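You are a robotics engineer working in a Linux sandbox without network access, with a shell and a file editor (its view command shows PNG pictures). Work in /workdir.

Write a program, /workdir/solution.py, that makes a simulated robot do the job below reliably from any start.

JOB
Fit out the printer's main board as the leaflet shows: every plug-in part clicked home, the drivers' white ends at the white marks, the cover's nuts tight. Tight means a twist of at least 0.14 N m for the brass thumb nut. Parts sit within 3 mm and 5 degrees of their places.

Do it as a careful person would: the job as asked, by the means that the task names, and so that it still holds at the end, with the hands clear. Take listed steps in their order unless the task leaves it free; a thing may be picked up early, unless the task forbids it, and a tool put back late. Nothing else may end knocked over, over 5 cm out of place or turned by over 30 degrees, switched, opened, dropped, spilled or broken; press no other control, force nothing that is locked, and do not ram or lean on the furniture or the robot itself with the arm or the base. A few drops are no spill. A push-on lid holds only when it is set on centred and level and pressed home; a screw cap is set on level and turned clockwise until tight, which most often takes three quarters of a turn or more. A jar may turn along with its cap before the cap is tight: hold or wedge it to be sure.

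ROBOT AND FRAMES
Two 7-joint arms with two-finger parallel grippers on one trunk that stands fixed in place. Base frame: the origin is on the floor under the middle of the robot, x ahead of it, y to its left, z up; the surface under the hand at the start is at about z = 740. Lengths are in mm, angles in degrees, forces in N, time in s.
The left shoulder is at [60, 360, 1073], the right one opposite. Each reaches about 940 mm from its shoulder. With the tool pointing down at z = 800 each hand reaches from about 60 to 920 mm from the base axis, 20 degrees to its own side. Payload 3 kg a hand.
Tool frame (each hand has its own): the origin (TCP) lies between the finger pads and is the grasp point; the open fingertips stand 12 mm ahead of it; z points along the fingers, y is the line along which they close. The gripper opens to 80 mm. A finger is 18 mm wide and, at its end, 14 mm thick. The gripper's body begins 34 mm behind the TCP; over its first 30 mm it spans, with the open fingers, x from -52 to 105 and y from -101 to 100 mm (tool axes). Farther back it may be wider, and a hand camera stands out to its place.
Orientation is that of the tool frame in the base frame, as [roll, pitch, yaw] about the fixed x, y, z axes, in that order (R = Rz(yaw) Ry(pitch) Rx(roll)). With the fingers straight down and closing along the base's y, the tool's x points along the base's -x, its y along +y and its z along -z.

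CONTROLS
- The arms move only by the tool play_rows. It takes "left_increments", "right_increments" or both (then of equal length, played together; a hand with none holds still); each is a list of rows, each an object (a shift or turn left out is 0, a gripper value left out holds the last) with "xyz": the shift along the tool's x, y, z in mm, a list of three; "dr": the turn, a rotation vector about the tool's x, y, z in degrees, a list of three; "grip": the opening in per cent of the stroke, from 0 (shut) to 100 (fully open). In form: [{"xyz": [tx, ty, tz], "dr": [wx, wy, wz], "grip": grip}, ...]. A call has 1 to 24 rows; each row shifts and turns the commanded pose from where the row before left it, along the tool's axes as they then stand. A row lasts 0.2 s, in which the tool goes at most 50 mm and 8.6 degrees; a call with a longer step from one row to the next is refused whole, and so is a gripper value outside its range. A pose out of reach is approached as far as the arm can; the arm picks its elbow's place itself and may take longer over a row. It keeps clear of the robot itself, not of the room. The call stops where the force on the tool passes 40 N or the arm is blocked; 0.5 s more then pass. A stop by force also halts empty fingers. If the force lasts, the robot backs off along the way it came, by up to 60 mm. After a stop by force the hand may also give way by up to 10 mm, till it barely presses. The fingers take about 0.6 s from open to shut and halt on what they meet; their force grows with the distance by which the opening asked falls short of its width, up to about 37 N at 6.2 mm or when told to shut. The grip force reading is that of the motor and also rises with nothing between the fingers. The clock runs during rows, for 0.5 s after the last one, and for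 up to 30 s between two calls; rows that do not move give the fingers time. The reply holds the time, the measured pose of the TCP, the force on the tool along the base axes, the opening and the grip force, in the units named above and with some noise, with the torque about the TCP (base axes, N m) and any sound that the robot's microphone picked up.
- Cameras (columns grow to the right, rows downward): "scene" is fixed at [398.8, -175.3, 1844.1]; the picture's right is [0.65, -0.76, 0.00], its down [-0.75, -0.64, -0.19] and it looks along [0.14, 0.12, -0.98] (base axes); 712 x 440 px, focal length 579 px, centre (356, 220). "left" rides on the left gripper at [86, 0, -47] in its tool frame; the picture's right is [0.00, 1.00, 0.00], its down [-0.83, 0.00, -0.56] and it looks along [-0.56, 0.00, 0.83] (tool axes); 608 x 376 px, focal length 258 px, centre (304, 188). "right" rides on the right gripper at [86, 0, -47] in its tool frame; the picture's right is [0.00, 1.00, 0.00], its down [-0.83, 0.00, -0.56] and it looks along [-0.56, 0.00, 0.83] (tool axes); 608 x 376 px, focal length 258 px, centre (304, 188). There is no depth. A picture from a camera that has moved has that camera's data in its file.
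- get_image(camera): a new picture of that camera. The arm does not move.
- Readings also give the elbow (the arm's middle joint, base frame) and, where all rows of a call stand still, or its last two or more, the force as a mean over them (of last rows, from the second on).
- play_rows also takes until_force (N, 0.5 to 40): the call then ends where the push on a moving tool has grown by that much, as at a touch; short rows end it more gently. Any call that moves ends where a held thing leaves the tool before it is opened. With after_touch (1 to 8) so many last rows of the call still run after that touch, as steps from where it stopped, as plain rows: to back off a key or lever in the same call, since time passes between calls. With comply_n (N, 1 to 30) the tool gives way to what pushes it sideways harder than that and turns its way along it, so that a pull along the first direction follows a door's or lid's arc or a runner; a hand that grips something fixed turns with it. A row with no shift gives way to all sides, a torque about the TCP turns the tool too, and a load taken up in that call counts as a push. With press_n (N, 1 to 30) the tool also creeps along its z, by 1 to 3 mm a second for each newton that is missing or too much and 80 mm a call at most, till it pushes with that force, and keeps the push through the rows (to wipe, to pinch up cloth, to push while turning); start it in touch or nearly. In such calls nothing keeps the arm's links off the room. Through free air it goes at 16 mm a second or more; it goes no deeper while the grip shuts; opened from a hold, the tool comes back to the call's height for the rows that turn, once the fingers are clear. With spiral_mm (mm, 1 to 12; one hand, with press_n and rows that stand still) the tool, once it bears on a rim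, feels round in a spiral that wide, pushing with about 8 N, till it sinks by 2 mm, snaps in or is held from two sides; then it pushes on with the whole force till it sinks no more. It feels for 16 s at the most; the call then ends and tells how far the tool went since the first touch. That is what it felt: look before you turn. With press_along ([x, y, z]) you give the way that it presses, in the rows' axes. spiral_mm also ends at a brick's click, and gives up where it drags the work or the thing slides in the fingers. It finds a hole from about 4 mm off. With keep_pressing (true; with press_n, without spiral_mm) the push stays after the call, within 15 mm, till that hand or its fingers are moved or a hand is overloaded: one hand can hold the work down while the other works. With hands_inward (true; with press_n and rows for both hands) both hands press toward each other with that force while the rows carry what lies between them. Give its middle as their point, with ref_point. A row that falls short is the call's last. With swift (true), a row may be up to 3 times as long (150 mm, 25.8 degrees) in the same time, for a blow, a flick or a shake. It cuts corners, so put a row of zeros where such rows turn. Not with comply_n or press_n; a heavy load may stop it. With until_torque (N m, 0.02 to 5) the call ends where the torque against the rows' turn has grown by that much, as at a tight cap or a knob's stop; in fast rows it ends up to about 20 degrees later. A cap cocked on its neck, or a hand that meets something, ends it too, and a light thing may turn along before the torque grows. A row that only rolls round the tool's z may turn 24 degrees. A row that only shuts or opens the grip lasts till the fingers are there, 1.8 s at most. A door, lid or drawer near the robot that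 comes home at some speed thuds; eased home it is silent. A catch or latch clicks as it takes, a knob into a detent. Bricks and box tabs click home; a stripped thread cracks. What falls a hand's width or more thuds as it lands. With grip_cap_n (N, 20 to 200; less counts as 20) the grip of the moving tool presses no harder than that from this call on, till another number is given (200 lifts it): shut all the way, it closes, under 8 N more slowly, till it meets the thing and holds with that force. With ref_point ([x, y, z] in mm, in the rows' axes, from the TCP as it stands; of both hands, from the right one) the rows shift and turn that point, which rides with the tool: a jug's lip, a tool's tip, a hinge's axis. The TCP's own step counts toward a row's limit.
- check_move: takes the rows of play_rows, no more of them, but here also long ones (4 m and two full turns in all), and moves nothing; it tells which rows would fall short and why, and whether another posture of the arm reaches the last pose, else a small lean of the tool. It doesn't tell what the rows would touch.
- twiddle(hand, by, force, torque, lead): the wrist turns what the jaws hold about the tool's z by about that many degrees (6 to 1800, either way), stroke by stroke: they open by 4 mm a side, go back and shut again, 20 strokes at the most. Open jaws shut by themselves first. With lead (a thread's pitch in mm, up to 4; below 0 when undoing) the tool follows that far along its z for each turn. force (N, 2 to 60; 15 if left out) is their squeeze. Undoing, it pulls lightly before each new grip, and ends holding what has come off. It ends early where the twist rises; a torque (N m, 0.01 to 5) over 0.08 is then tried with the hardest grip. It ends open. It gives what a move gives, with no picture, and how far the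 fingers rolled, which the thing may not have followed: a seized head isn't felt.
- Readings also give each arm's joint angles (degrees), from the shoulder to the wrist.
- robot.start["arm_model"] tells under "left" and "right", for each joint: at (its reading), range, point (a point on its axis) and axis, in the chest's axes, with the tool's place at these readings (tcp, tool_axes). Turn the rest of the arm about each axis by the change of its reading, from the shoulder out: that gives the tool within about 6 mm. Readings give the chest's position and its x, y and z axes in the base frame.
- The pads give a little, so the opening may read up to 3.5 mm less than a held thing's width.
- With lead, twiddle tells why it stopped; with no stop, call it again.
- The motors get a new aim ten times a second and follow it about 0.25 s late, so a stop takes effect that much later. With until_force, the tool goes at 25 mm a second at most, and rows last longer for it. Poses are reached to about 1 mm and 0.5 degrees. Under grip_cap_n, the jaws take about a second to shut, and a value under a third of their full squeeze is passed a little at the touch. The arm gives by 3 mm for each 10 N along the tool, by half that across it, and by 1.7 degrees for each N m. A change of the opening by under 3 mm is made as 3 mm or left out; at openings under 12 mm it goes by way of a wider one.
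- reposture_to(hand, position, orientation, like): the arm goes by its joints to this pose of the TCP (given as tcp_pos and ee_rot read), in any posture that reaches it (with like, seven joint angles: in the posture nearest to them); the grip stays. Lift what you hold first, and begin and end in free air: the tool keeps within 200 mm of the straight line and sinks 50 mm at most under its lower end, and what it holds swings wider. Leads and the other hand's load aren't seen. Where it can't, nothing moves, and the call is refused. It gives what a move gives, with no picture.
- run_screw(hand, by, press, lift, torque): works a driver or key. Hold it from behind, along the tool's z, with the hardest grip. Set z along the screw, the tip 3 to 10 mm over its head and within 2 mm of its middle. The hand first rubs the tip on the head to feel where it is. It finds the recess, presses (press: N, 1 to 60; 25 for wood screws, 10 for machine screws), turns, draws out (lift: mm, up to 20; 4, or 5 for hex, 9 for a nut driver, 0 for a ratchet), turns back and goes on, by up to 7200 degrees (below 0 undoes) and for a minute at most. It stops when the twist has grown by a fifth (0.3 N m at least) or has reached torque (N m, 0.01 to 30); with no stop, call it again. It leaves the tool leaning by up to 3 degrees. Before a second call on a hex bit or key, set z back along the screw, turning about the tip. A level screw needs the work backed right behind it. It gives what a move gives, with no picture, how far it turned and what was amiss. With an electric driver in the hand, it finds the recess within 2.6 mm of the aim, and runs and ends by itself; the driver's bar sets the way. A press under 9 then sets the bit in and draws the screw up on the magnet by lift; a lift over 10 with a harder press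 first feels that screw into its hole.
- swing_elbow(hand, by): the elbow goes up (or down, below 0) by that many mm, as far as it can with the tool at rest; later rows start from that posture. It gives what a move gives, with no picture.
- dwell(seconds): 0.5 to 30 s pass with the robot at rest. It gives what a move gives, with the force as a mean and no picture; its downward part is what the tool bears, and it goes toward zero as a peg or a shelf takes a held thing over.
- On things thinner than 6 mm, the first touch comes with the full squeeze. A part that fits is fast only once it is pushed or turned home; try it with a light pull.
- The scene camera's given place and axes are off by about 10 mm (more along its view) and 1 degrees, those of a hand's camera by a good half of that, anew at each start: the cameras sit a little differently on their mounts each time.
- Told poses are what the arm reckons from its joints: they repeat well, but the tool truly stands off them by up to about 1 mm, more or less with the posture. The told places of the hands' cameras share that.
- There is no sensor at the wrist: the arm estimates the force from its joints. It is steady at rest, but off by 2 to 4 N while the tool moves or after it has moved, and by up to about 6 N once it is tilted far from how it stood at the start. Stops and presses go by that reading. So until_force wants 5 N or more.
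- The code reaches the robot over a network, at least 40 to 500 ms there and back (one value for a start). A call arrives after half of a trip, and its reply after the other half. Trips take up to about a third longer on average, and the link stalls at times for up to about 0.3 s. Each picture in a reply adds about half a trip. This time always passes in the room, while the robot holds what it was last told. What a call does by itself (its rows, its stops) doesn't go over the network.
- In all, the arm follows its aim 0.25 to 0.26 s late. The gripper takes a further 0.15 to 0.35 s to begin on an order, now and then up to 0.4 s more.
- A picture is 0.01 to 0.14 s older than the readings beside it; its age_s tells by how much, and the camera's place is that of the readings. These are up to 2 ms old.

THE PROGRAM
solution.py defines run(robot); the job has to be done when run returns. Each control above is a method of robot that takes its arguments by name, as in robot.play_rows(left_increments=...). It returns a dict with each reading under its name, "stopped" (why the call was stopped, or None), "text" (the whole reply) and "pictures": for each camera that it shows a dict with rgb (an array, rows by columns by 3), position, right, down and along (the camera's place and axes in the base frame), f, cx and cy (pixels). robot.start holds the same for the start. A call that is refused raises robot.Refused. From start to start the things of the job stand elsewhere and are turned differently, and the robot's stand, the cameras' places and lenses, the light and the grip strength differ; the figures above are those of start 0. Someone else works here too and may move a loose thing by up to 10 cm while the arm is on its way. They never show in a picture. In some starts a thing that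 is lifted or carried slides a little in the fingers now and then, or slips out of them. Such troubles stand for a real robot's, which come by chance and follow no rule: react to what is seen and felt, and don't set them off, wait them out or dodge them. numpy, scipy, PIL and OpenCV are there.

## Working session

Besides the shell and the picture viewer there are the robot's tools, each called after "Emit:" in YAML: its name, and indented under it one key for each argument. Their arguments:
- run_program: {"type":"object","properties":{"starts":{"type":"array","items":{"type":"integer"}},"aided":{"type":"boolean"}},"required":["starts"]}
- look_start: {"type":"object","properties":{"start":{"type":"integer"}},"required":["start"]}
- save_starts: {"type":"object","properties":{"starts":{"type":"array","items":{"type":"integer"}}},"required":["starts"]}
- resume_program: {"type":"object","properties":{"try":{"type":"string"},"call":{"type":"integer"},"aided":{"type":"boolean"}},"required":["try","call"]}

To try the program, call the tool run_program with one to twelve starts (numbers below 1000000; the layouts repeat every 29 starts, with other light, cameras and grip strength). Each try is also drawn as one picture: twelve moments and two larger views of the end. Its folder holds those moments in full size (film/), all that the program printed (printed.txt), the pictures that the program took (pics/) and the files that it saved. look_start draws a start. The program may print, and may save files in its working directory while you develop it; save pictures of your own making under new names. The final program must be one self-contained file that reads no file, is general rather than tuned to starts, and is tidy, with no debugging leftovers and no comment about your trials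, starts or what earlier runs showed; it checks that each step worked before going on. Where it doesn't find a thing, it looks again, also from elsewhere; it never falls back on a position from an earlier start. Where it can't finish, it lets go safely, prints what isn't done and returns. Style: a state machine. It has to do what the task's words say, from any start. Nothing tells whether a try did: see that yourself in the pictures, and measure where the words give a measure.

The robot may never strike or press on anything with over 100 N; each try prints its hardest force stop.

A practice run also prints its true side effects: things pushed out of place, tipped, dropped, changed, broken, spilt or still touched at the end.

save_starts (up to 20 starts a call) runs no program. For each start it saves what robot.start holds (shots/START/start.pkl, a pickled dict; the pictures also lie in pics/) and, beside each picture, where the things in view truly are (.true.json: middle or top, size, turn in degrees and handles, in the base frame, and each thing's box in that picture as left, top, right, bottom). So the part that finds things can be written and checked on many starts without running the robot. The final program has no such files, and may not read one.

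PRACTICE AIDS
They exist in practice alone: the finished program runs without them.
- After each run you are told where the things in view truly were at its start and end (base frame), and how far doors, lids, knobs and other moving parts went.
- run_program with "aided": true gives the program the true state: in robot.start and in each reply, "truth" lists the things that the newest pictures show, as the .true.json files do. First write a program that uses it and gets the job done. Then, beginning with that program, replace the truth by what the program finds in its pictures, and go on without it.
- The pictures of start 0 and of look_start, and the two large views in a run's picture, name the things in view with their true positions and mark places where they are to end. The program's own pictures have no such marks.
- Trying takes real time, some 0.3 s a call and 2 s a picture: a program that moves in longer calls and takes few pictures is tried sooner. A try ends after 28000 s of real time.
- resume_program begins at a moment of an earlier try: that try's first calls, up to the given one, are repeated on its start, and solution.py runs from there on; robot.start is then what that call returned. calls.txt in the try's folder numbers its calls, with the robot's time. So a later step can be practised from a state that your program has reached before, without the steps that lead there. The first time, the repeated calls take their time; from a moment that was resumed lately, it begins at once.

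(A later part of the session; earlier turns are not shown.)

```bash
cd /workdir && cat src/b1_vision.py src/b2_models.py
```

```text
# ---------------------------------------------------------------------------------------------
# Shapes: things made of upright prisms, sampled on their faces and along their edges
# ---------------------------------------------------------------------------------------------

RED, ORANGE, YELLOW, GREEN, BLUE, PALE, DARK, DULL, GOLD, VIOLET, ANY, CLEAR = range(12)
Prism = namedtuple("Prism", "outline low high colour")


def box(x, y, z, colour):
    """A box from three ranges; a single number stands for a range of that size about zero."""
    x, y, z = (span if np.ndim(span) else (-span / 2, span / 2) for span in (x, y, z))
    return Prism(np.array([(x[0], y[0]), (x[1], y[0]), (x[1], y[1]), (x[0], y[1])], float), *z, colour)


def cylinder(diameter, z, colour, sides=20):
    angles = np.linspace(0, 2 * np.pi, sides, endpoint=False)
    return Prism(diameter / 2 * np.c_[np.cos(angles), np.sin(angles)], *z, colour)


def moved(prisms, place):
    """The prisms at a place that leaves them upright."""
    return [Prism(prism.outline @ place[:2, :2].T + place[:2, 3], prism.low + place[2, 3], prism.high + place[2, 3],
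                  prism.colour) for prism in prisms]


def spread(start, end, pitch):
    """Points in the middles of equal pieces of a line."""
    count = max(1, int(round(np.linalg.norm(np.subtract(end, start)) / pitch)))
    return np.linspace(start, end, 2 * count + 1)[1::2]


class Shape:
    def __init__(self, prisms, pitch=2.0):
        self.prisms = prisms
        planes, faces, edges, corners = [], [], [], []
        for prism in prisms:
            low, high = (np.c_[prism.outline, np.full(len(prism.outline), z)] for z in (prism.low, prism.high))
            sides = unit(np.cross(np.roll(low, -1, 0) - low, UP))
            if prism.colour != CLEAR:
                caps = [(0, 0, 1, -prism.high), (0, 0, -1, prism.low)]
                planes.append(np.r_[np.c_[sides, -np.sum(sides * low, 1)], caps])
            corners += [low, high]
            reach = prism.outline.min(0), prism.outline.max(0)
            mesh = max(pitch, min(reach[1] - reach[0]) / 16)
            grid = np.array([(x, y, 0) for x in spread(reach[0][0], reach[1][0], mesh)
                             for y in spread(reach[0][1], reach[1][1], mesh)])
            cell = np.prod(reach[1] - reach[0]) / len(grid)
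            grid = grid[(grid @ sides.T < np.sum(sides * low, 1)).all(1)]
            faces += [(grid + UP * prism.high, UP, cell, prism.colour), (grid + UP * prism.low, -UP, cell, prism.colour)]
            for k, side in enumerate(sides):
                way = low[(k + 1) % len(low)] - low[k]
                along, upright = spread(0 * way, way, pitch), spread(low[k], high[k], pitch)
                wall = (along[:, None] + upright).reshape(-1, 3)
                faces.append((wall, side, np.linalg.norm(way) * (prism.high - prism.low) / len(wall), prism.colour))
                edges += [(high[k] + along, unit(way), side, UP), (upright, UP, side, sides[k - 1])]
                if prism.high - prism.low > 1.0:
                    edges.append((low[k] + along, unit(way), side, -UP))
        self.planes = np.concatenate(planes)
        self.first_planes = np.cumsum([0] + [len(group) for group in planes[:-1]])
        self.corners = np.concatenate(corners)
        self.faces, self.edges = self.table(faces), self.table(edges)
        self.points = np.concatenate([self.corners, self.edges[0], self.faces[0]])

    @staticmethod
    def table(groups):
        counts = [len(group[0]) for group in groups]
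        columns = list(zip(*groups))
        return [np.concatenate(columns[0])] + [np.repeat(np.array(column), counts, 0) for column in columns[1:]]

    @cached_property
    def skin(self):
        """The face points of a known colour that no other prism covers, with their normals, areas and colours."""
        points, normals, _, colours = self.faces
        heights = (points + 0.1 * normals) @ self.planes[:, :3].T + self.planes[:, 3]
        bare = (np.maximum.reduceat(heights, self.first_planes, 1) > 0).all(1) & (colours < ANY)
        return [column[bare] for column in self.faces]

    def open_to(self, points, eye):
        """Tells for points of the shape whether none of its prisms lies between them and an eye."""
        start = points @ self.planes[:, :3].T + self.planes[:, 3] + 0.05
        slope = self.planes[:, :3] @ eye + self.planes[:, 3] - start + 1e-9
        crossing = -start / slope
        enter = np.maximum.reduceat(np.where(slope < 0, crossing, 0), self.first_planes, 1)
        leave = np.minimum.reduceat(np.where(slope > 0, crossing, 1), self.first_planes, 1)
        return ~(np.maximum(enter, 0) < leave).any(1)

    def faces_from(self, eye):
        """The face points that an eye sees, with the solid angle and the colour of each."""
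        points, normals, areas, colours = self.faces
        sight = eye - points
        angles = areas * np.sum(normals * sight, 1) / np.linalg.norm(sight, axis=1) ** 3
        seen = np.flatnonzero((angles > 0) & (colours < ANY))
        seen = seen[self.open_to(points[seen] + 0.1 * normals[seen], eye)]
        return points[seen], angles[seen], colours[seen]

    def edges_from(self, eye):
        """The points and directions of the outlines and creases that an eye sees."""
        points, directions, one, other = self.edges
        front = [np.sum(normals * (eye - points), 1) > 0 for normals in (one, other)]
        crease = np.sum(one * other, 1) < 0.5
        seen = np.flatnonzero((front[0] != front[1]) | (front[0] & crease))
        seen = seen[self.open_to(points[seen], eye)]
        return points[seen], directions[seen]


# ---------------------------------------------------------------------------------------------
# Pictures
# ---------------------------------------------------------------------------------------------

TABLE_TINT = np.array([0.80, 0.955, 1.0], np.float32)
# What a matching pixel of each colour counts, and what it costs to claim any pixel.
GAIN = np.array([200, 200, 200, 200, 200, 130, 100, 100, 130, 145], np.float32)
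CLAIM = np.array([100, 100, 100, 100, 100, 50, 40, 40, 40, 20], np.float32)
# Corners of a finger's end and of its slanted root: x, y beyond the pad, z in the tool frame.
FINGER_END = list(itertools.product((-9.5, 9.5), (0.0, 14.5), (-6.0, 11.0)))
FINGER_ROOT = (list(itertools.product((-10.0, 10.0), (7.0, 17.0), (-5.0,)))
               + list(itertools.product((-11.0, 11.0), (14.0, 27.0), (-24.0, -34.0))))


def ramp(values, start, end):
    return np.clip((values - start) / (end - start), 0, 1)


class View:
    """A picture of a hand's camera, with the pose and opening that the hand had."""

    def __init__(self, arm, picture):
        self.arm, self.tool, self.gap = arm, arm.tool, arm.gap
        self.rgb = np.asarray(picture["rgb"], np.float32)
        self.size = np.array(self.rgb.shape[1::-1])
        self.focal, self.centre = picture["f"], np.array([picture["cx"], picture["cy"]]) - 0.5

    @cached_property
    def evidence(self):
        """What each pixel says for each colour: above zero for it, below zero against it."""
        return ((GAIN * self.colour_shares() - CLAIM) * self.clear[..., None]).astype(np.int8)

    def copy(self):
        """The same view with evidence of its own."""
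        twin = copy.copy(self)
        twin.evidence = self.evidence.copy()
        return twin

    @property
    def camera(self):
        return self.tool @ self.arm.mount

    def pixels(self, points, to_camera=None):
        points = apply(inverse(self.camera) if to_camera is None else to_camera, points)
        return self.focal * points[..., :2] / np.maximum(points[..., 2:], 1.0) + self.centre

    def cells(self, points, to_camera=None):
        """The rows and columns of points; those outside the picture fall on its border, which is masked."""
        pixels = np.clip(self.pixels(points, to_camera) + 0.5, 0, self.size - 1).astype(int)
        return pixels[..., 1], pixels[..., 0]

    @staticmethod
    def sample(image, pixels):
        """The image's values at pixel places, zero outside of it."""
        places = np.clip(pixels, -9, 9999).astype(np.float32)
        values = cv2.remap(image, places.reshape(len(places), -1, 2), None, cv2.INTER_LINEAR)
        return values.reshape(pixels.shape[:-1] + image.shape[2:])

    def outline(self, mask, points, value):
        hull = cv2.convexHull(np.round(np.clip(self.pixels(points), -3000, 3000)).astype(np.int32))
        cv2.fillConvexPoly(mask, hull, value)

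    def silhouette(self, prisms, place, rim):
        """A mask of the pixels that prisms cover, widened by a rim."""
        mask = np.zeros(self.rgb.shape[:2], np.uint8)
        for outline, low, high, colour in prisms:
            if colour != CLEAR:
                self.outline(mask, apply(place, [(x, y, z) for x, y in outline for z in (low, high)]), 1)
        return cv2.dilate(mask, np.ones((2 * rim + 1, 2 * rim + 1), np.uint8)) > 0

    def explain(self, prisms, place):
        """Takes the colours of a known thing out of the evidence for others."""
        for colour in {prism.colour for prism in prisms} - {ANY, CLEAR}:
            mask = self.silhouette([prism for prism in prisms if prism.colour == colour], place, 5 if colour == VIOLET else 1)
            layer = self.evidence[..., colour]
            layer[mask] = np.minimum(layer[mask], 0)

    def cover_up(self, part):
        """Takes all that a known loose part shows out of the evidence for others."""
        mask = self.silhouette(part.kind.shape.prisms, part.place, 1)
        self.evidence[mask] = np.minimum(self.evidence[mask], 0)
        self.explain([prism for prism in part.kind.shape.prisms if prism.colour == VIOLET], part.place)

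    def tell_greens_apart(self, board):
        """Keeps of the green on the board what is yellower than the board itself. Its base and shade say nothing."""
        layer, mask = self.evidence[..., GREEN], self.silhouette(PLATES, board, 1)
        red, green, blue = cv2.GaussianBlur(self.rgb, (0, 0), 1.0)[mask].T
        chroma, greenish = np.c_[blue - red, green - blue], layer[mask] > 0
        if greenish.any():
            own = np.median(chroma[greenish], 0)
            yellower = ramp(chroma @ (-own[1], own[0]) / (own @ own), 0.13, 0.33)
            shaded = ramp(green / np.median(green[greenish]), 0.9, 0.75)
            trust = np.clip(yellower, 0.25 + 0.25 * shaded, 0.5 + 0.5 * self.silhouette(PLATES[:1], board, 0)[mask])
            layer[mask] = ((layer[mask] + CLAIM[GREEN]) * trust - CLAIM[GREEN]) * self.clear[mask]

    def without_fingers(self, tool, gap):
        """One where neither a finger of a hand nor the picture's border is."""
        mask = np.ones(self.rgb.shape[:2], np.float32)
        for sign, corners in itertools.product((-1, 1), (FINGER_END, FINGER_ROOT)):
            self.outline(mask, apply(tool, np.add(corners, (0, gap / 2, 0)) * (1, sign, 1)), 0)
        return cv2.erode(mask, np.ones((5, 5), np.uint8), borderValue=0)

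    @cached_property
    def clear(self):
        return self.without_fingers(self.tool, self.gap)

    def colour_shares(self):
        """How well each pixel fits each colour, after the table's tint has set the white balance."""
        smooth = cv2.GaussianBlur(self.rgb, (0, 0), 0.6)
        some = smooth[::4, ::4].reshape(-1, 3) + 1
        ratios = some[:, :2] / some[:, 2:]
        table = some[(abs(ratios - TABLE_TINT[:2]) < (0.2, 0.12)).all(1) & (ratios[:, 0] < 0.95 * ratios[:, 1])
                     & (some[:, 2] > 50)]
        if len(table) < 0.05 * len(some):
            table = np.median(some[:, 2]) * TABLE_TINT[None]
        tint = np.median(table / table[:, 2:], 0)
        red, green, blue = cv2.split(smooth * (TABLE_TINT / tint / np.percentile(table[:, 2], 65)).astype(np.float32))
        top, low = np.maximum(np.maximum(red, green), blue), np.minimum(green, blue)
        scale = np.maximum(top + 0.1, 0.45)
        warm = ramp((red - low) / scale, 0.14, 0.26) * ramp((red - green) / scale, -0.12, -0.03)
        hue = (green - blue) / np.maximum(red - low, 0.01)
        past_red, past_orange = ramp(hue, 0.1, 0.22), ramp(hue, 0.48, 0.62)
        grey = ramp((np.maximum(green, blue) - red) / scale, 0.13, 0.06) * (1 - warm) * ramp(top, 0.35, 0.5)
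        greenish = ramp((green - np.maximum(red, blue)) / scale, 0.03, 0.13)
        bluish = ramp((blue - np.maximum(1.05 * green, red)) / scale, 0.06, 0.15)
        violet = ramp(np.minimum((red - green) / scale + 0.04, (blue - green) / scale - 0.1), 0.0, 0.08)
        dark = ramp(top, 0.45, 0.28) * (1 - greenish)
        return cv2.merge([warm * (1 - past_red) * ramp(hue, -0.6, -0.3), warm * past_red * (1 - past_orange),
                          warm * past_orange, greenish, bluish, grey, dark, np.minimum(dark + grey * ramp(top, 0.85, 0.65), 1),
                          cv2.dilate(warm * past_orange, np.ones((3, 3))), cv2.dilate(violet, np.ones((5, 5)))])


# ---------------------------------------------------------------------------------------------
# Fitting shapes to pictures
# ---------------------------------------------------------------------------------------------

def agreement(shape, place, views, offsets=np.zeros((1, 3))):
    """For shifted places of a shape: how many pixels speak for it, and how many could."""
    score, most = np.zeros(len(offsets)), np.full(len(offsets), 1e-6)
    for view in views:
        points, angles, colours = shape.faces_from(apply(inverse(place), view.camera[:3, 3]))
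        rows, columns = view.cells(apply(place, points) + offsets[:, None])
        weights = view.clear[rows, columns] * angles * view.focal ** 2
        score += np.sum(weights * view.evidence[rows, columns, colours], 1)
        most += weights @ (GAIN - CLAIM)[colours]
    return score, most


def share_of(shape, place, views):
    """How well the colours suit a shape at a place, one at best."""
    score, most = agreement(shape, place, views)
    return score[0] / most[0]


def level_offsets(reach, step):
    steps = np.arange(-reach, reach + step / 2, step)
    return np.array([(x, y, 0.0) for x in steps for y in steps])


def best_place(shape, places, views, offsets):
    """The best of some places, each tried with all offsets: its score, its share and itself."""
    results = []
    for place in places:
        score, most = agreement(shape, place, views, offsets)
        best = score.argmax()
        results.append((score[best], score[best] / most[best], shift(*offsets[best]) @ place))
    return max(results, key=lambda result: result[0])


def climb(shape, place, views, axes, steps):
    """Shifts a shape along some axes, in ever finer steps, to where it agrees best."""
    pattern = np.array(list(itertools.product((0, -1, 1), repeat=len(axes)))) @ axes
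    for step in steps:
        place = best_place(shape, [place], views, step * pattern)[2]
    return place


def agreements(shape, turns, origins, views):
    """A quick measure of agreement for many poses at once, which leaves out what the shape hides of itself."""
    points, normals, areas, colours = shape.skin
    score = 0.0
    for view in views:
        to_camera = inverse(view.camera)
        axes, origin = (to_camera[:3, :3] @ turns).transpose(0, 2, 1), apply(to_camera, origins)[:, None]
        rows, columns = view.cells(points @ axes + origin, np.eye(4))
        facing = np.maximum(-(axes @ origin.transpose(0, 2, 1))[..., 0] @ normals.T, 0)
        score += (view.evidence[rows, columns, colours] * facing) @ areas / np.linalg.norm(origin[:, 0], axis=1) ** 3
    return score


def tumble(shape, views, point, colour, floor, least_upward=-1.0):
    """Poses of any turn that suit the colours round a point of one colour, by a random search; the best first."""
    random = np.random.default_rng(0)
    points, _, _, colours = shape.skin
    middle = points.mean(0)
    turns = Rotation.from_quat(random.normal(size=(int(5000 / (1 - least_upward)), 4))).as_matrix()
    turns = turns[turns[:, 2, 2] >= least_upward]
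    anchors = (random.choice(points[colours == colour], len(turns)) + points[colours == colour].mean(0)) / 2
    turns, centres = turns[:, None], (point + np.einsum("nij,nj->ni", turns, middle - anchors))[:, None]
    for count, size in ((120, 1.0), (100, 0.8), (70, 0.6), (50, 0.5), (40, 0.35), (30, 0.25), (24, 0.15), (24, 0.0)):
        origins = centres - turns @ middle
        sunk = np.maximum(floor - 1.0 - origins[..., 2] - (turns[..., 2, :] @ shape.corners.T).min(-1), 0)[..., None] * UP
        scores = agreements(shape, turns.reshape(-1, 3, 3), (origins + sunk).reshape(-1, 3), views).reshape(len(turns), -1)
        scores[turns[..., 2, 2] < least_upward] = -np.inf
        best = np.argsort(-scores.max(1))[:count]
        turns, centres = (values[best, scores.argmax(1)[best], None] for values in (turns, centres + sunk))
        steps = size * random.normal(size=(count, 1500 // count, 6)) * (np.arange(1500 // count) > 0)[:, None]
        spins = Rotation.from_rotvec(16.0 * steps[..., 3:].reshape(-1, 3), degrees=True).as_matrix()
        turns, centres = spins.reshape(count, -1, 3, 3) @ turns, centres + 3.0 * steps[..., :3]
    return [pose(rotation, centre - rotation @ middle) for rotation, centre in zip(turns[:, 0], centres[:, 0])]


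def turned(place, angle):
    """A place turned about the upright through its origin."""
    return pose(turn(z=angle)[:3, :3] @ place[:3, :3], place[:3, 3])


def find_edges(view, shape, to_camera, reach, clear):
    """Matches a shape's edges to the picture: points, normals, the lines found and their weights."""
    points, directions = shape.edges_from(inverse(to_camera)[:3, 3])
    pixels = view.pixels(points, to_camera)
    along = unit(view.pixels(points + 0.1 * directions, to_camera) - pixels)
    normals = along[:, ::-1] * (1, -1)
    steps = np.arange(-reach - 1.0, reach + 1.1, 0.5)
    probes = pixels[:, None] + normals[:, None] * steps[:, None]
    usable = (view.sample(clear, probes) > 0.99).all(1) if len(points) else np.zeros(0, bool)
    points, pixels, along, normals, probes = (item[usable] for item in (points, pixels, along, normals, probes))
    if not len(points):
        return points, normals, np.zeros(0), np.zeros(0)
    profiles = sum(view.sample(view.rgb, probes + side * along[:, None]) for side in (-1, 0, 1)) / 3
    slopes = np.linalg.norm(profiles[:, 2:] - profiles[:, :-2], axis=2)
    slopes = (slopes[:, :-2] + 2 * slopes[:, 1:-1] + slopes[:, 2:]) / 4
    steps = steps[2:-2]
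    peaks = (slopes[:, 1:-1] >= slopes[:, :-2]) & (slopes[:, 1:-1] > slopes[:, 2:])
    merit = peaks * np.sqrt(slopes[:, 1:-1]) * np.exp(-0.5 * (steps[1:-1] / (0.6 * reach)) ** 2)
    index, best = np.arange(len(points)), merit.argmax(1) + 1
    before, peak, after = (slopes[index, best + k] for k in (-1, 0, 1))
    found = steps[best] + np.clip(0.25 * (before - after) / np.minimum(before - 2 * peak + after, -1e-6), -0.5, 0.5)
    return points, normals, np.sum(pixels * normals, 1) + found, ramp(peak, 5.0, 25.0) * (merit.max(1) > 0)


def fit_edges(sightings, spreads, reaches=(4.0, 3.0, 2.0, 2.0), start=None):
    """Finds the values that lay shapes' edges on those of pictures.

    A sighting is a view, a shape, a function from the values to the shape's pose before the camera,
    and the mask of usable pixels. The spreads tell how far from zero each value may be expected.
    Returns the values and the share of the edges that were met.
    """
    spreads = np.asarray(spreads, float)
    values = np.zeros(len(spreads)) if start is None else np.array(start, float)
    for reach in reaches:
        matches = [find_edges(view, shape, where(values), reach, clear) for view, shape, where, clear in sightings]
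        strength = np.concatenate([match[3] for match in matches])

        def misses(trial):
            return np.concatenate([np.sum(view.pixels(points, where(trial)) * normals, 1) - lines
                                   for (view, _, where, _), (points, normals, lines, _) in zip(sightings, matches)])

        miss = misses(values)
        slopes = np.stack([(misses(values + step) - miss) / 0.01 for step in 0.01 * np.eye(len(values))], 1)
        change = np.zeros(len(values))
        for width in (reach, 0.5 * reach, 0.25 * reach, 0.25 * reach):
            weighted = slopes.T * strength / (1 + ((miss + slopes @ change) / width) ** 2) ** 2
            change = -np.linalg.solve(weighted @ slopes + np.diag(spreads ** -2), weighted @ miss + values / spreads ** 2)
        values = values + change
        miss = miss + slopes @ change
    return values, float(np.sum(strength * (abs(miss) < 0.8)) / max(len(miss), 1))


# ---------------------------------------------------------------------------------------------
# The parts, the board and what else stands on the table
# ---------------------------------------------------------------------------------------------

UPRIGHT, INVERTED, ON_SIDE, ON_END, ON_OTHER_END = turn(), turn(x=180), turn(y=90), turn(x=90), turn(x=-90)


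class Kind:
    """A kind of part. Its frame has the origin under its foot, z up as fitted and y as the fingers close.

    period: the turn about z after which it looks the same, zero if it is round
    rests: the ways it can lie on the table
    hold: the height of the TCP over its foot when it is held for fitting
    split: the height at which two hands meet when one passes it to the other
    """

    def __init__(self, name, colour, prisms, period, rests, hold, split):
        self.name, self.colour, self.period, self.rests = name, colour, period, rests
        self.hold, self.split = hold, split
        body = next(prism for prism in prisms if prism.colour == colour)
        self.middle = np.r_[0.0, 0.0, (body.low + body.high) / 2]
        self.shape, self.rough = Shape(prisms, max(1.0, np.ptp(prisms[-1].outline) / 50)), Shape(prisms, 3.0)
        self.solid = Shape([prism for prism in prisms if prism.colour < ANY]).corners
        self.size = np.ptp(self.solid, axis=0)


def fuse(name, colour):
    blades = [box(0.6, span, (0.2, 6.9), PALE) for span in ((-7.3, -2.0), (2.0, 7.3))]
    return Kind(name, colour, [box(4.6, 18.7, (6.9, 19.8), colour)] + blades, 180,
                [ON_SIDE, ON_END, INVERTED, UPRIGHT], 26.0, 13.0)


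DRIVER = Kind("driver", BLUE, [box(13.4, (-5.5, 9.0), (8.8, 21.3), BLUE), box(13.8, (-9.8, -5.5), (8.8, 19.6), PALE),
                               box(15.0, 19.7, (7.8, 8.8), VIOLET), box(12.4, 17.4, (0.0, 7.8), DULL),
                               box(12.8, 16.0, (0.3, 7.8), GOLD)],
              360, [UPRIGHT, ON_SIDE, ON_END, ON_OTHER_END, INVERTED], 23.0, 13.5)
RELAY = Kind("relay", YELLOW, [box(16.7, 20.7, (7.8, 25.2), YELLOW), box(14.4, 18.4, (0.0, 7.8), DULL)],
             180, [UPRIGHT, ON_SIDE, ON_END, INVERTED], 26.0, 15.5)
TERMINAL = Kind("terminal block", GREEN, [box(15.2, 12.1, (9.8, 22.3), GREEN), box(13.5, 8.6, (0.0, 9.8), GREEN)]
                + [moved([cylinder(4.6, (22.3, 22.5), ANY, 8)], shift(x))[0] for x in (-3.8, 3.8)],
                180, [UPRIGHT, ON_SIDE, ON_END, INVERTED], 24.0, 15.0)
RED_FUSE, BLUE_FUSE = fuse("red fuse", RED), fuse("blue fuse", BLUE)
SLEEVE = Kind("sleeve", ORANGE, [cylinder(12.0, (0.0, 39.8), ORANGE)], 0, [UPRIGHT, ON_SIDE], 38.0, 24.0)
COVER = Kind("cover", DARK, [box(39.6, 39.6, (3.7, 23.4), DARK), box(169.8, 119.8, (0.0, 3.7), CLEAR)],
             180, [UPRIGHT], 21.0, None)
NUT = Kind("nut", YELLOW, [cylinder(19.1, (5.1, 14.9), YELLOW), cylinder(11.0, (0.0, 5.1), YELLOW),
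                           cylinder(17.0, (14.9, 16.2), YELLOW)],
           0, [UPRIGHT, INVERTED, ON_SIDE], 16.0, 10.0)
FAN = Shape(COVER.shape.prisms[:1])
FUSES = [RED_FUSE, BLUE_FUSE]
PLUG_INS = [DRIVER, RELAY, TERMINAL] + FUSES

# A seat: the pose of a fitted part on the board, and how far above it the part first meets the board.
Seat = namedtuple("Seat", "kind place entry")
BOARD_HEIGHT, POST_HEIGHT = 16.2, 50.5
POSTS = [(50.0, 75.0), (-50.0, -75.0), (50.0, -75.0), (-50.0, 75.0)]


def seat(kind, x, y, z, entry):
    return Seat(kind, shift(x, y, z) @ turn(z=-90), entry)


# The leaflet's steps in their order.
STEPS = [[seat(DRIVER, 20, y, 0, 7.2) for y in (56, 28, 0, -28, -56)],
         [seat(RELAY, -28, -50, 0, 7.5)],
         [seat(BLUE_FUSE, -28, -22, -0.5, 9.8)],
         [seat(RED_FUSE, -28, -3, -0.5, 9.8)],
         [seat(TERMINAL, -28, y, 0, 9.0) for y in (24, 52)],
         [seat(SLEEVE, x, y, 0, POST_HEIGHT) for x, y in POSTS],
         [seat(COVER, 0, 0, 40, POST_HEIGHT - 40)],
         [seat(NUT, x, y, 43.7, POST_HEIGHT - 43.7) for x, y in POSTS]]


PLATES = [box(120.0, 170.0, (-1.0, 0.0), GREEN), box(136.3, 186.2, (-15.7, -8.0), GREEN),
          box(23.7, 233.3, (-15.7, -12.3), GREEN)]


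def bare_board():
    prisms = list(PLATES)
    for y in (-105, 105):
        prisms += moved([cylinder(9.2, (-12.3, -9.8), ANY, 8)], shift(y=y))
    label = {colour: box((-23.3, -14.9), 14.5, (0.0, 0.1), colour) for colour in (RED, BLUE)}
    sockets = {DRIVER: [box(22.4, 17.3, (0.0, 6.9), DARK), box((-19.35, -13.9), 16.4, (0.0, 0.1), PALE)],
               RELAY: [box(24.0, 20.0, (0.0, 7.3), PALE)],
               TERMINAL: [box(13.9, 18.9, (0.0, 8.8), GREEN)],
               RED_FUSE: [box(24.0, 10.7, (0.0, 9.4), RED), label[RED]],
               BLUE_FUSE: [box(24.0, 10.7, (0.0, 9.4), BLUE), label[BLUE]],
               SLEEVE: [cylinder(4.9, (0.0, POST_HEIGHT), ANY, 8)]}
    for kind, place, _ in itertools.chain(*STEPS):
        prisms += moved(sockets.get(kind, []), shift(*place[:2, 3]))
    return Shape(prisms, 3.0)


BOARD = bare_board()
TRAY = Shape([box(97.4, 169.0, (0.0, 5.8), PALE)]
             + [box((-37.0, -14.0), (y - 4.5, y + 4.5), (5.8, 14.0), ANY) for y in (-30, 30)]
             + [box((26.0, 30.0), (y - 2.0, y + 2.0), (5.8, 21.0), ANY) for y in (-66, -22, 22, 66)], 3.0)
# The leaflet's front: its frame has the origin in the middle of its foot and leans back with it.
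LEAFLET = Shape([box((0.0, 2.0), 420.0, (0.0, 350.0), PALE)], 7.0)
LEAFLET_LEAN = turn(y=19)


class PadLines:
    """The crisp edges of the two finger pads, in the tool frame."""
    SEGMENTS = np.array([[(8.64, 2.0, 10.35), (8.64, 8.0, 10.4)], [(8.64, 9.32, 8.0), (8.64, 9.39, -4.0)],
                         [(7.0, 7.97, -5.2), (-8.0, 7.97, -5.2)], [(-9.36, 1.5, -4.5), (-9.36, 7.5, -4.6)]])

    def __init__(self, gap):
        segments = np.concatenate([(self.SEGMENTS + (0, gap / 2, 0)) * (1, sign, 1) for sign in (-1, 1)])
        self.edges = Shape.table([(spread(start, end, 0.2), unit(end - start)) for start, end in segments])

    def edges_from(self, _):
        return self.edges
```

```bash
cd /workdir && export OMP_NUM_THREADS=1 OPENBLAS_NUM_THREADS=1 && awk 'length>120 {n++} END {print n}' src/*.py && awk 'length>120 {print FILENAME":"FNR": "$0}' src/*.py
```

```text
34
src/b1_vision.py:51:             faces += [(grid + UP * prism.high, UP, cell, prism.colour), (grid + UP * prism.low, -UP, cell, prism.colour)]
src/b1_vision.py:181:             mask = self.silhouette([prism for prism in prisms if prism.colour == colour], place, 5 if colour == VIOLET else 1)
src/b1_vision.py:236:                           warm * past_orange, greenish, bluish, grey, dark, np.minimum(dark + grey * ramp(top, 0.85, 0.65), 1),
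src/b1_vision.py:309:         sunk = np.maximum(floor - 1.0 - origins[..., 2] - (turns[..., 2, :] @ shape.corners.T).min(-1), 0)[..., None] * UP
src/b1_vision.py:310:         scores = agreements(shape, turns.reshape(-1, 3, 3), (origins + sunk).reshape(-1, 3), views).reshape(len(turns), -1)
src/b1_vision.py:371:             change = -np.linalg.solve(weighted @ slopes + np.diag(spreads ** -2), weighted @ miss + values / spreads ** 2)
src/b3_scene.py:57:         scores = [View.sample(contrast, views[0].pixels(points - layer[:, None], np.eye(4))).sum(1) for layer in offsets]
src/b3_scene.py:205:                 places = [resting(kind, turn(z=yaw) @ rest, point) for yaw in range(first, first + 90, 18 if period else 90)]
src/b3_scene.py:270:         if share_of(part.kind.shape, part.place, seeing(views, part.centre, 3)) > 0.3 and world.in_work_area(part.centre):
src/b3_scene.py:296:     point = highest(votes * (world.in_work_area(points) & (world.over_board(points) | (points[..., 2] < world.table + 50))), points)
src/b3_scene.py:300:         fits = [fit_place(COVER.shape, place @ turn(z=angle), views, spreads, (8.0, 5.0, 3.0, 2.0, 2.0)) for angle in angles]
src/b3_scene.py:327:     for slide, swing in [(slide, 0) for slide in (0, -3, 3, 6, 9)] + list(itertools.product((0, 4), (-25, -10, 10, 25))):
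src/b3_scene.py:343:     place, fit = fit_place(part.kind.shape, part.place, views, [1.5, 1.5, 1.5, 4, 1, 1], (6.0, 4.0, 3.0, 2.0, 2.0), masks)
src/b3_scene.py:357:         found, fit = fit_place(kind.shape, shift(z=rise) @ place, views, [0.3, 0.3, 0.7, 0.1, 0.1, 0.1], (3.0, 2.0, 2.0))
src/b4_world.py:35:         return [kind for kind in kinds if kind is not COVER and (kind.colour == colour or colour == VIOLET and kind is DRIVER)]
src/b4_world.py:67:         return points[distances < 50 + 5 * np.minimum(points[:, 2] - self.table, 25) + 0.5 * (points[:, 2] - self.table)]
src/b4_world.py:87:         return np.where(near_board, self.board[2, 3] + max(prism.high for prism in self.assembly.prisms if prism.colour != ANY) + 20,
src/b4_world.py:112:             return (abs(part.centre - middle)[:2] < 122).all() and all(view.clear[view.cells(part.centre)] for view in views)
src/b4_world.py:115:                 or part.fit and in_sight(part) and share_of(part.kind.shape, part.place, views) > 0.8 * max(part.share, 0.7)]
src/b4_world.py:116:         found = list(filter(in_sight, find_small_parts(self.unexplained(views, sure), middle[:2] - 130, (260, 260), self, True)))
src/b4_world.py:126:         alike = [part for part in self.parts if part.kind.colour == expected.kind.colour and apart(part.centre, expected.centre) < 30]
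src/d_plan.py:128:         """Two poses side by side from which a hand's camera sees a part well, from a new side at each attempt; or None."""
src/d_plan.py:137:             cost = abs(swing - SWINGS[attempt % len(SWINGS)]) / 90 - pitch / 20 + abs(beyond - (-45 if part.kind is COVER else 30)) / 100
src/d_plan.py:154:                 options.append((-min(slack, 90) / 60 - over_board - arm.outward * seat.place[1, 3] / 200, seat, spin, tool))
src/d_plan.py:155:         width, points = kind.size[:2] @ abs(held[1, :2]) if kind.period else kind.size[1], self.world.obstacles(arm.board[:3, 3], [])
src/d_plan.py:164:         options = [(arm, squared(arm.board @ touch @ turn(z=angle) @ turn(y=180))) for arm in self.arms for angle in (0, 180)]
src/d_plan.py:244:                    for (yaw, cost), pitch, slide, height in itertools.product(self.closings(part), PITCHES, SLIDES, heights)]
src/d_plan.py:276:                     yield from (Stroke(arm, tool, pull) for arm in arms if min(self.leeway(arm, stop) for stop in way[::3]) > 0)
src/d_plan.py:279:         """The best plan that moves a part into the open, or None. It is dragged where grasps are poor or have failed."""
src/d_plan.py:281:         plan = min((Plan(part, grasp, Way.ASIDE, cost) for grasp, cost in grasps), key=lambda plan: plan.cost, default=None)
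src/d_plan.py:301:         return [part for part in self.world.parts if part.kind is not seat.kind and apart(part.centre, fitted.mean(0)) < 220
src/d_plan.py:335:         sites = itertools.product(world.board[0, 3] - np.arange(130, 330, 35), world.board[1, 3] + np.arange(-350, 400, 50))
src/e_job.py:19: # A nut is run down till it is snug. The final torques are tried in turn, since a weak grip slips before the higher ones.
src/e_job.py:116:             if arm.slack(tool) > 0 and tool[2, 3] > board[2, 3] + 69 and room(tool, hand_boxes(STROKE, 0), points, (0,)) > 6:
```

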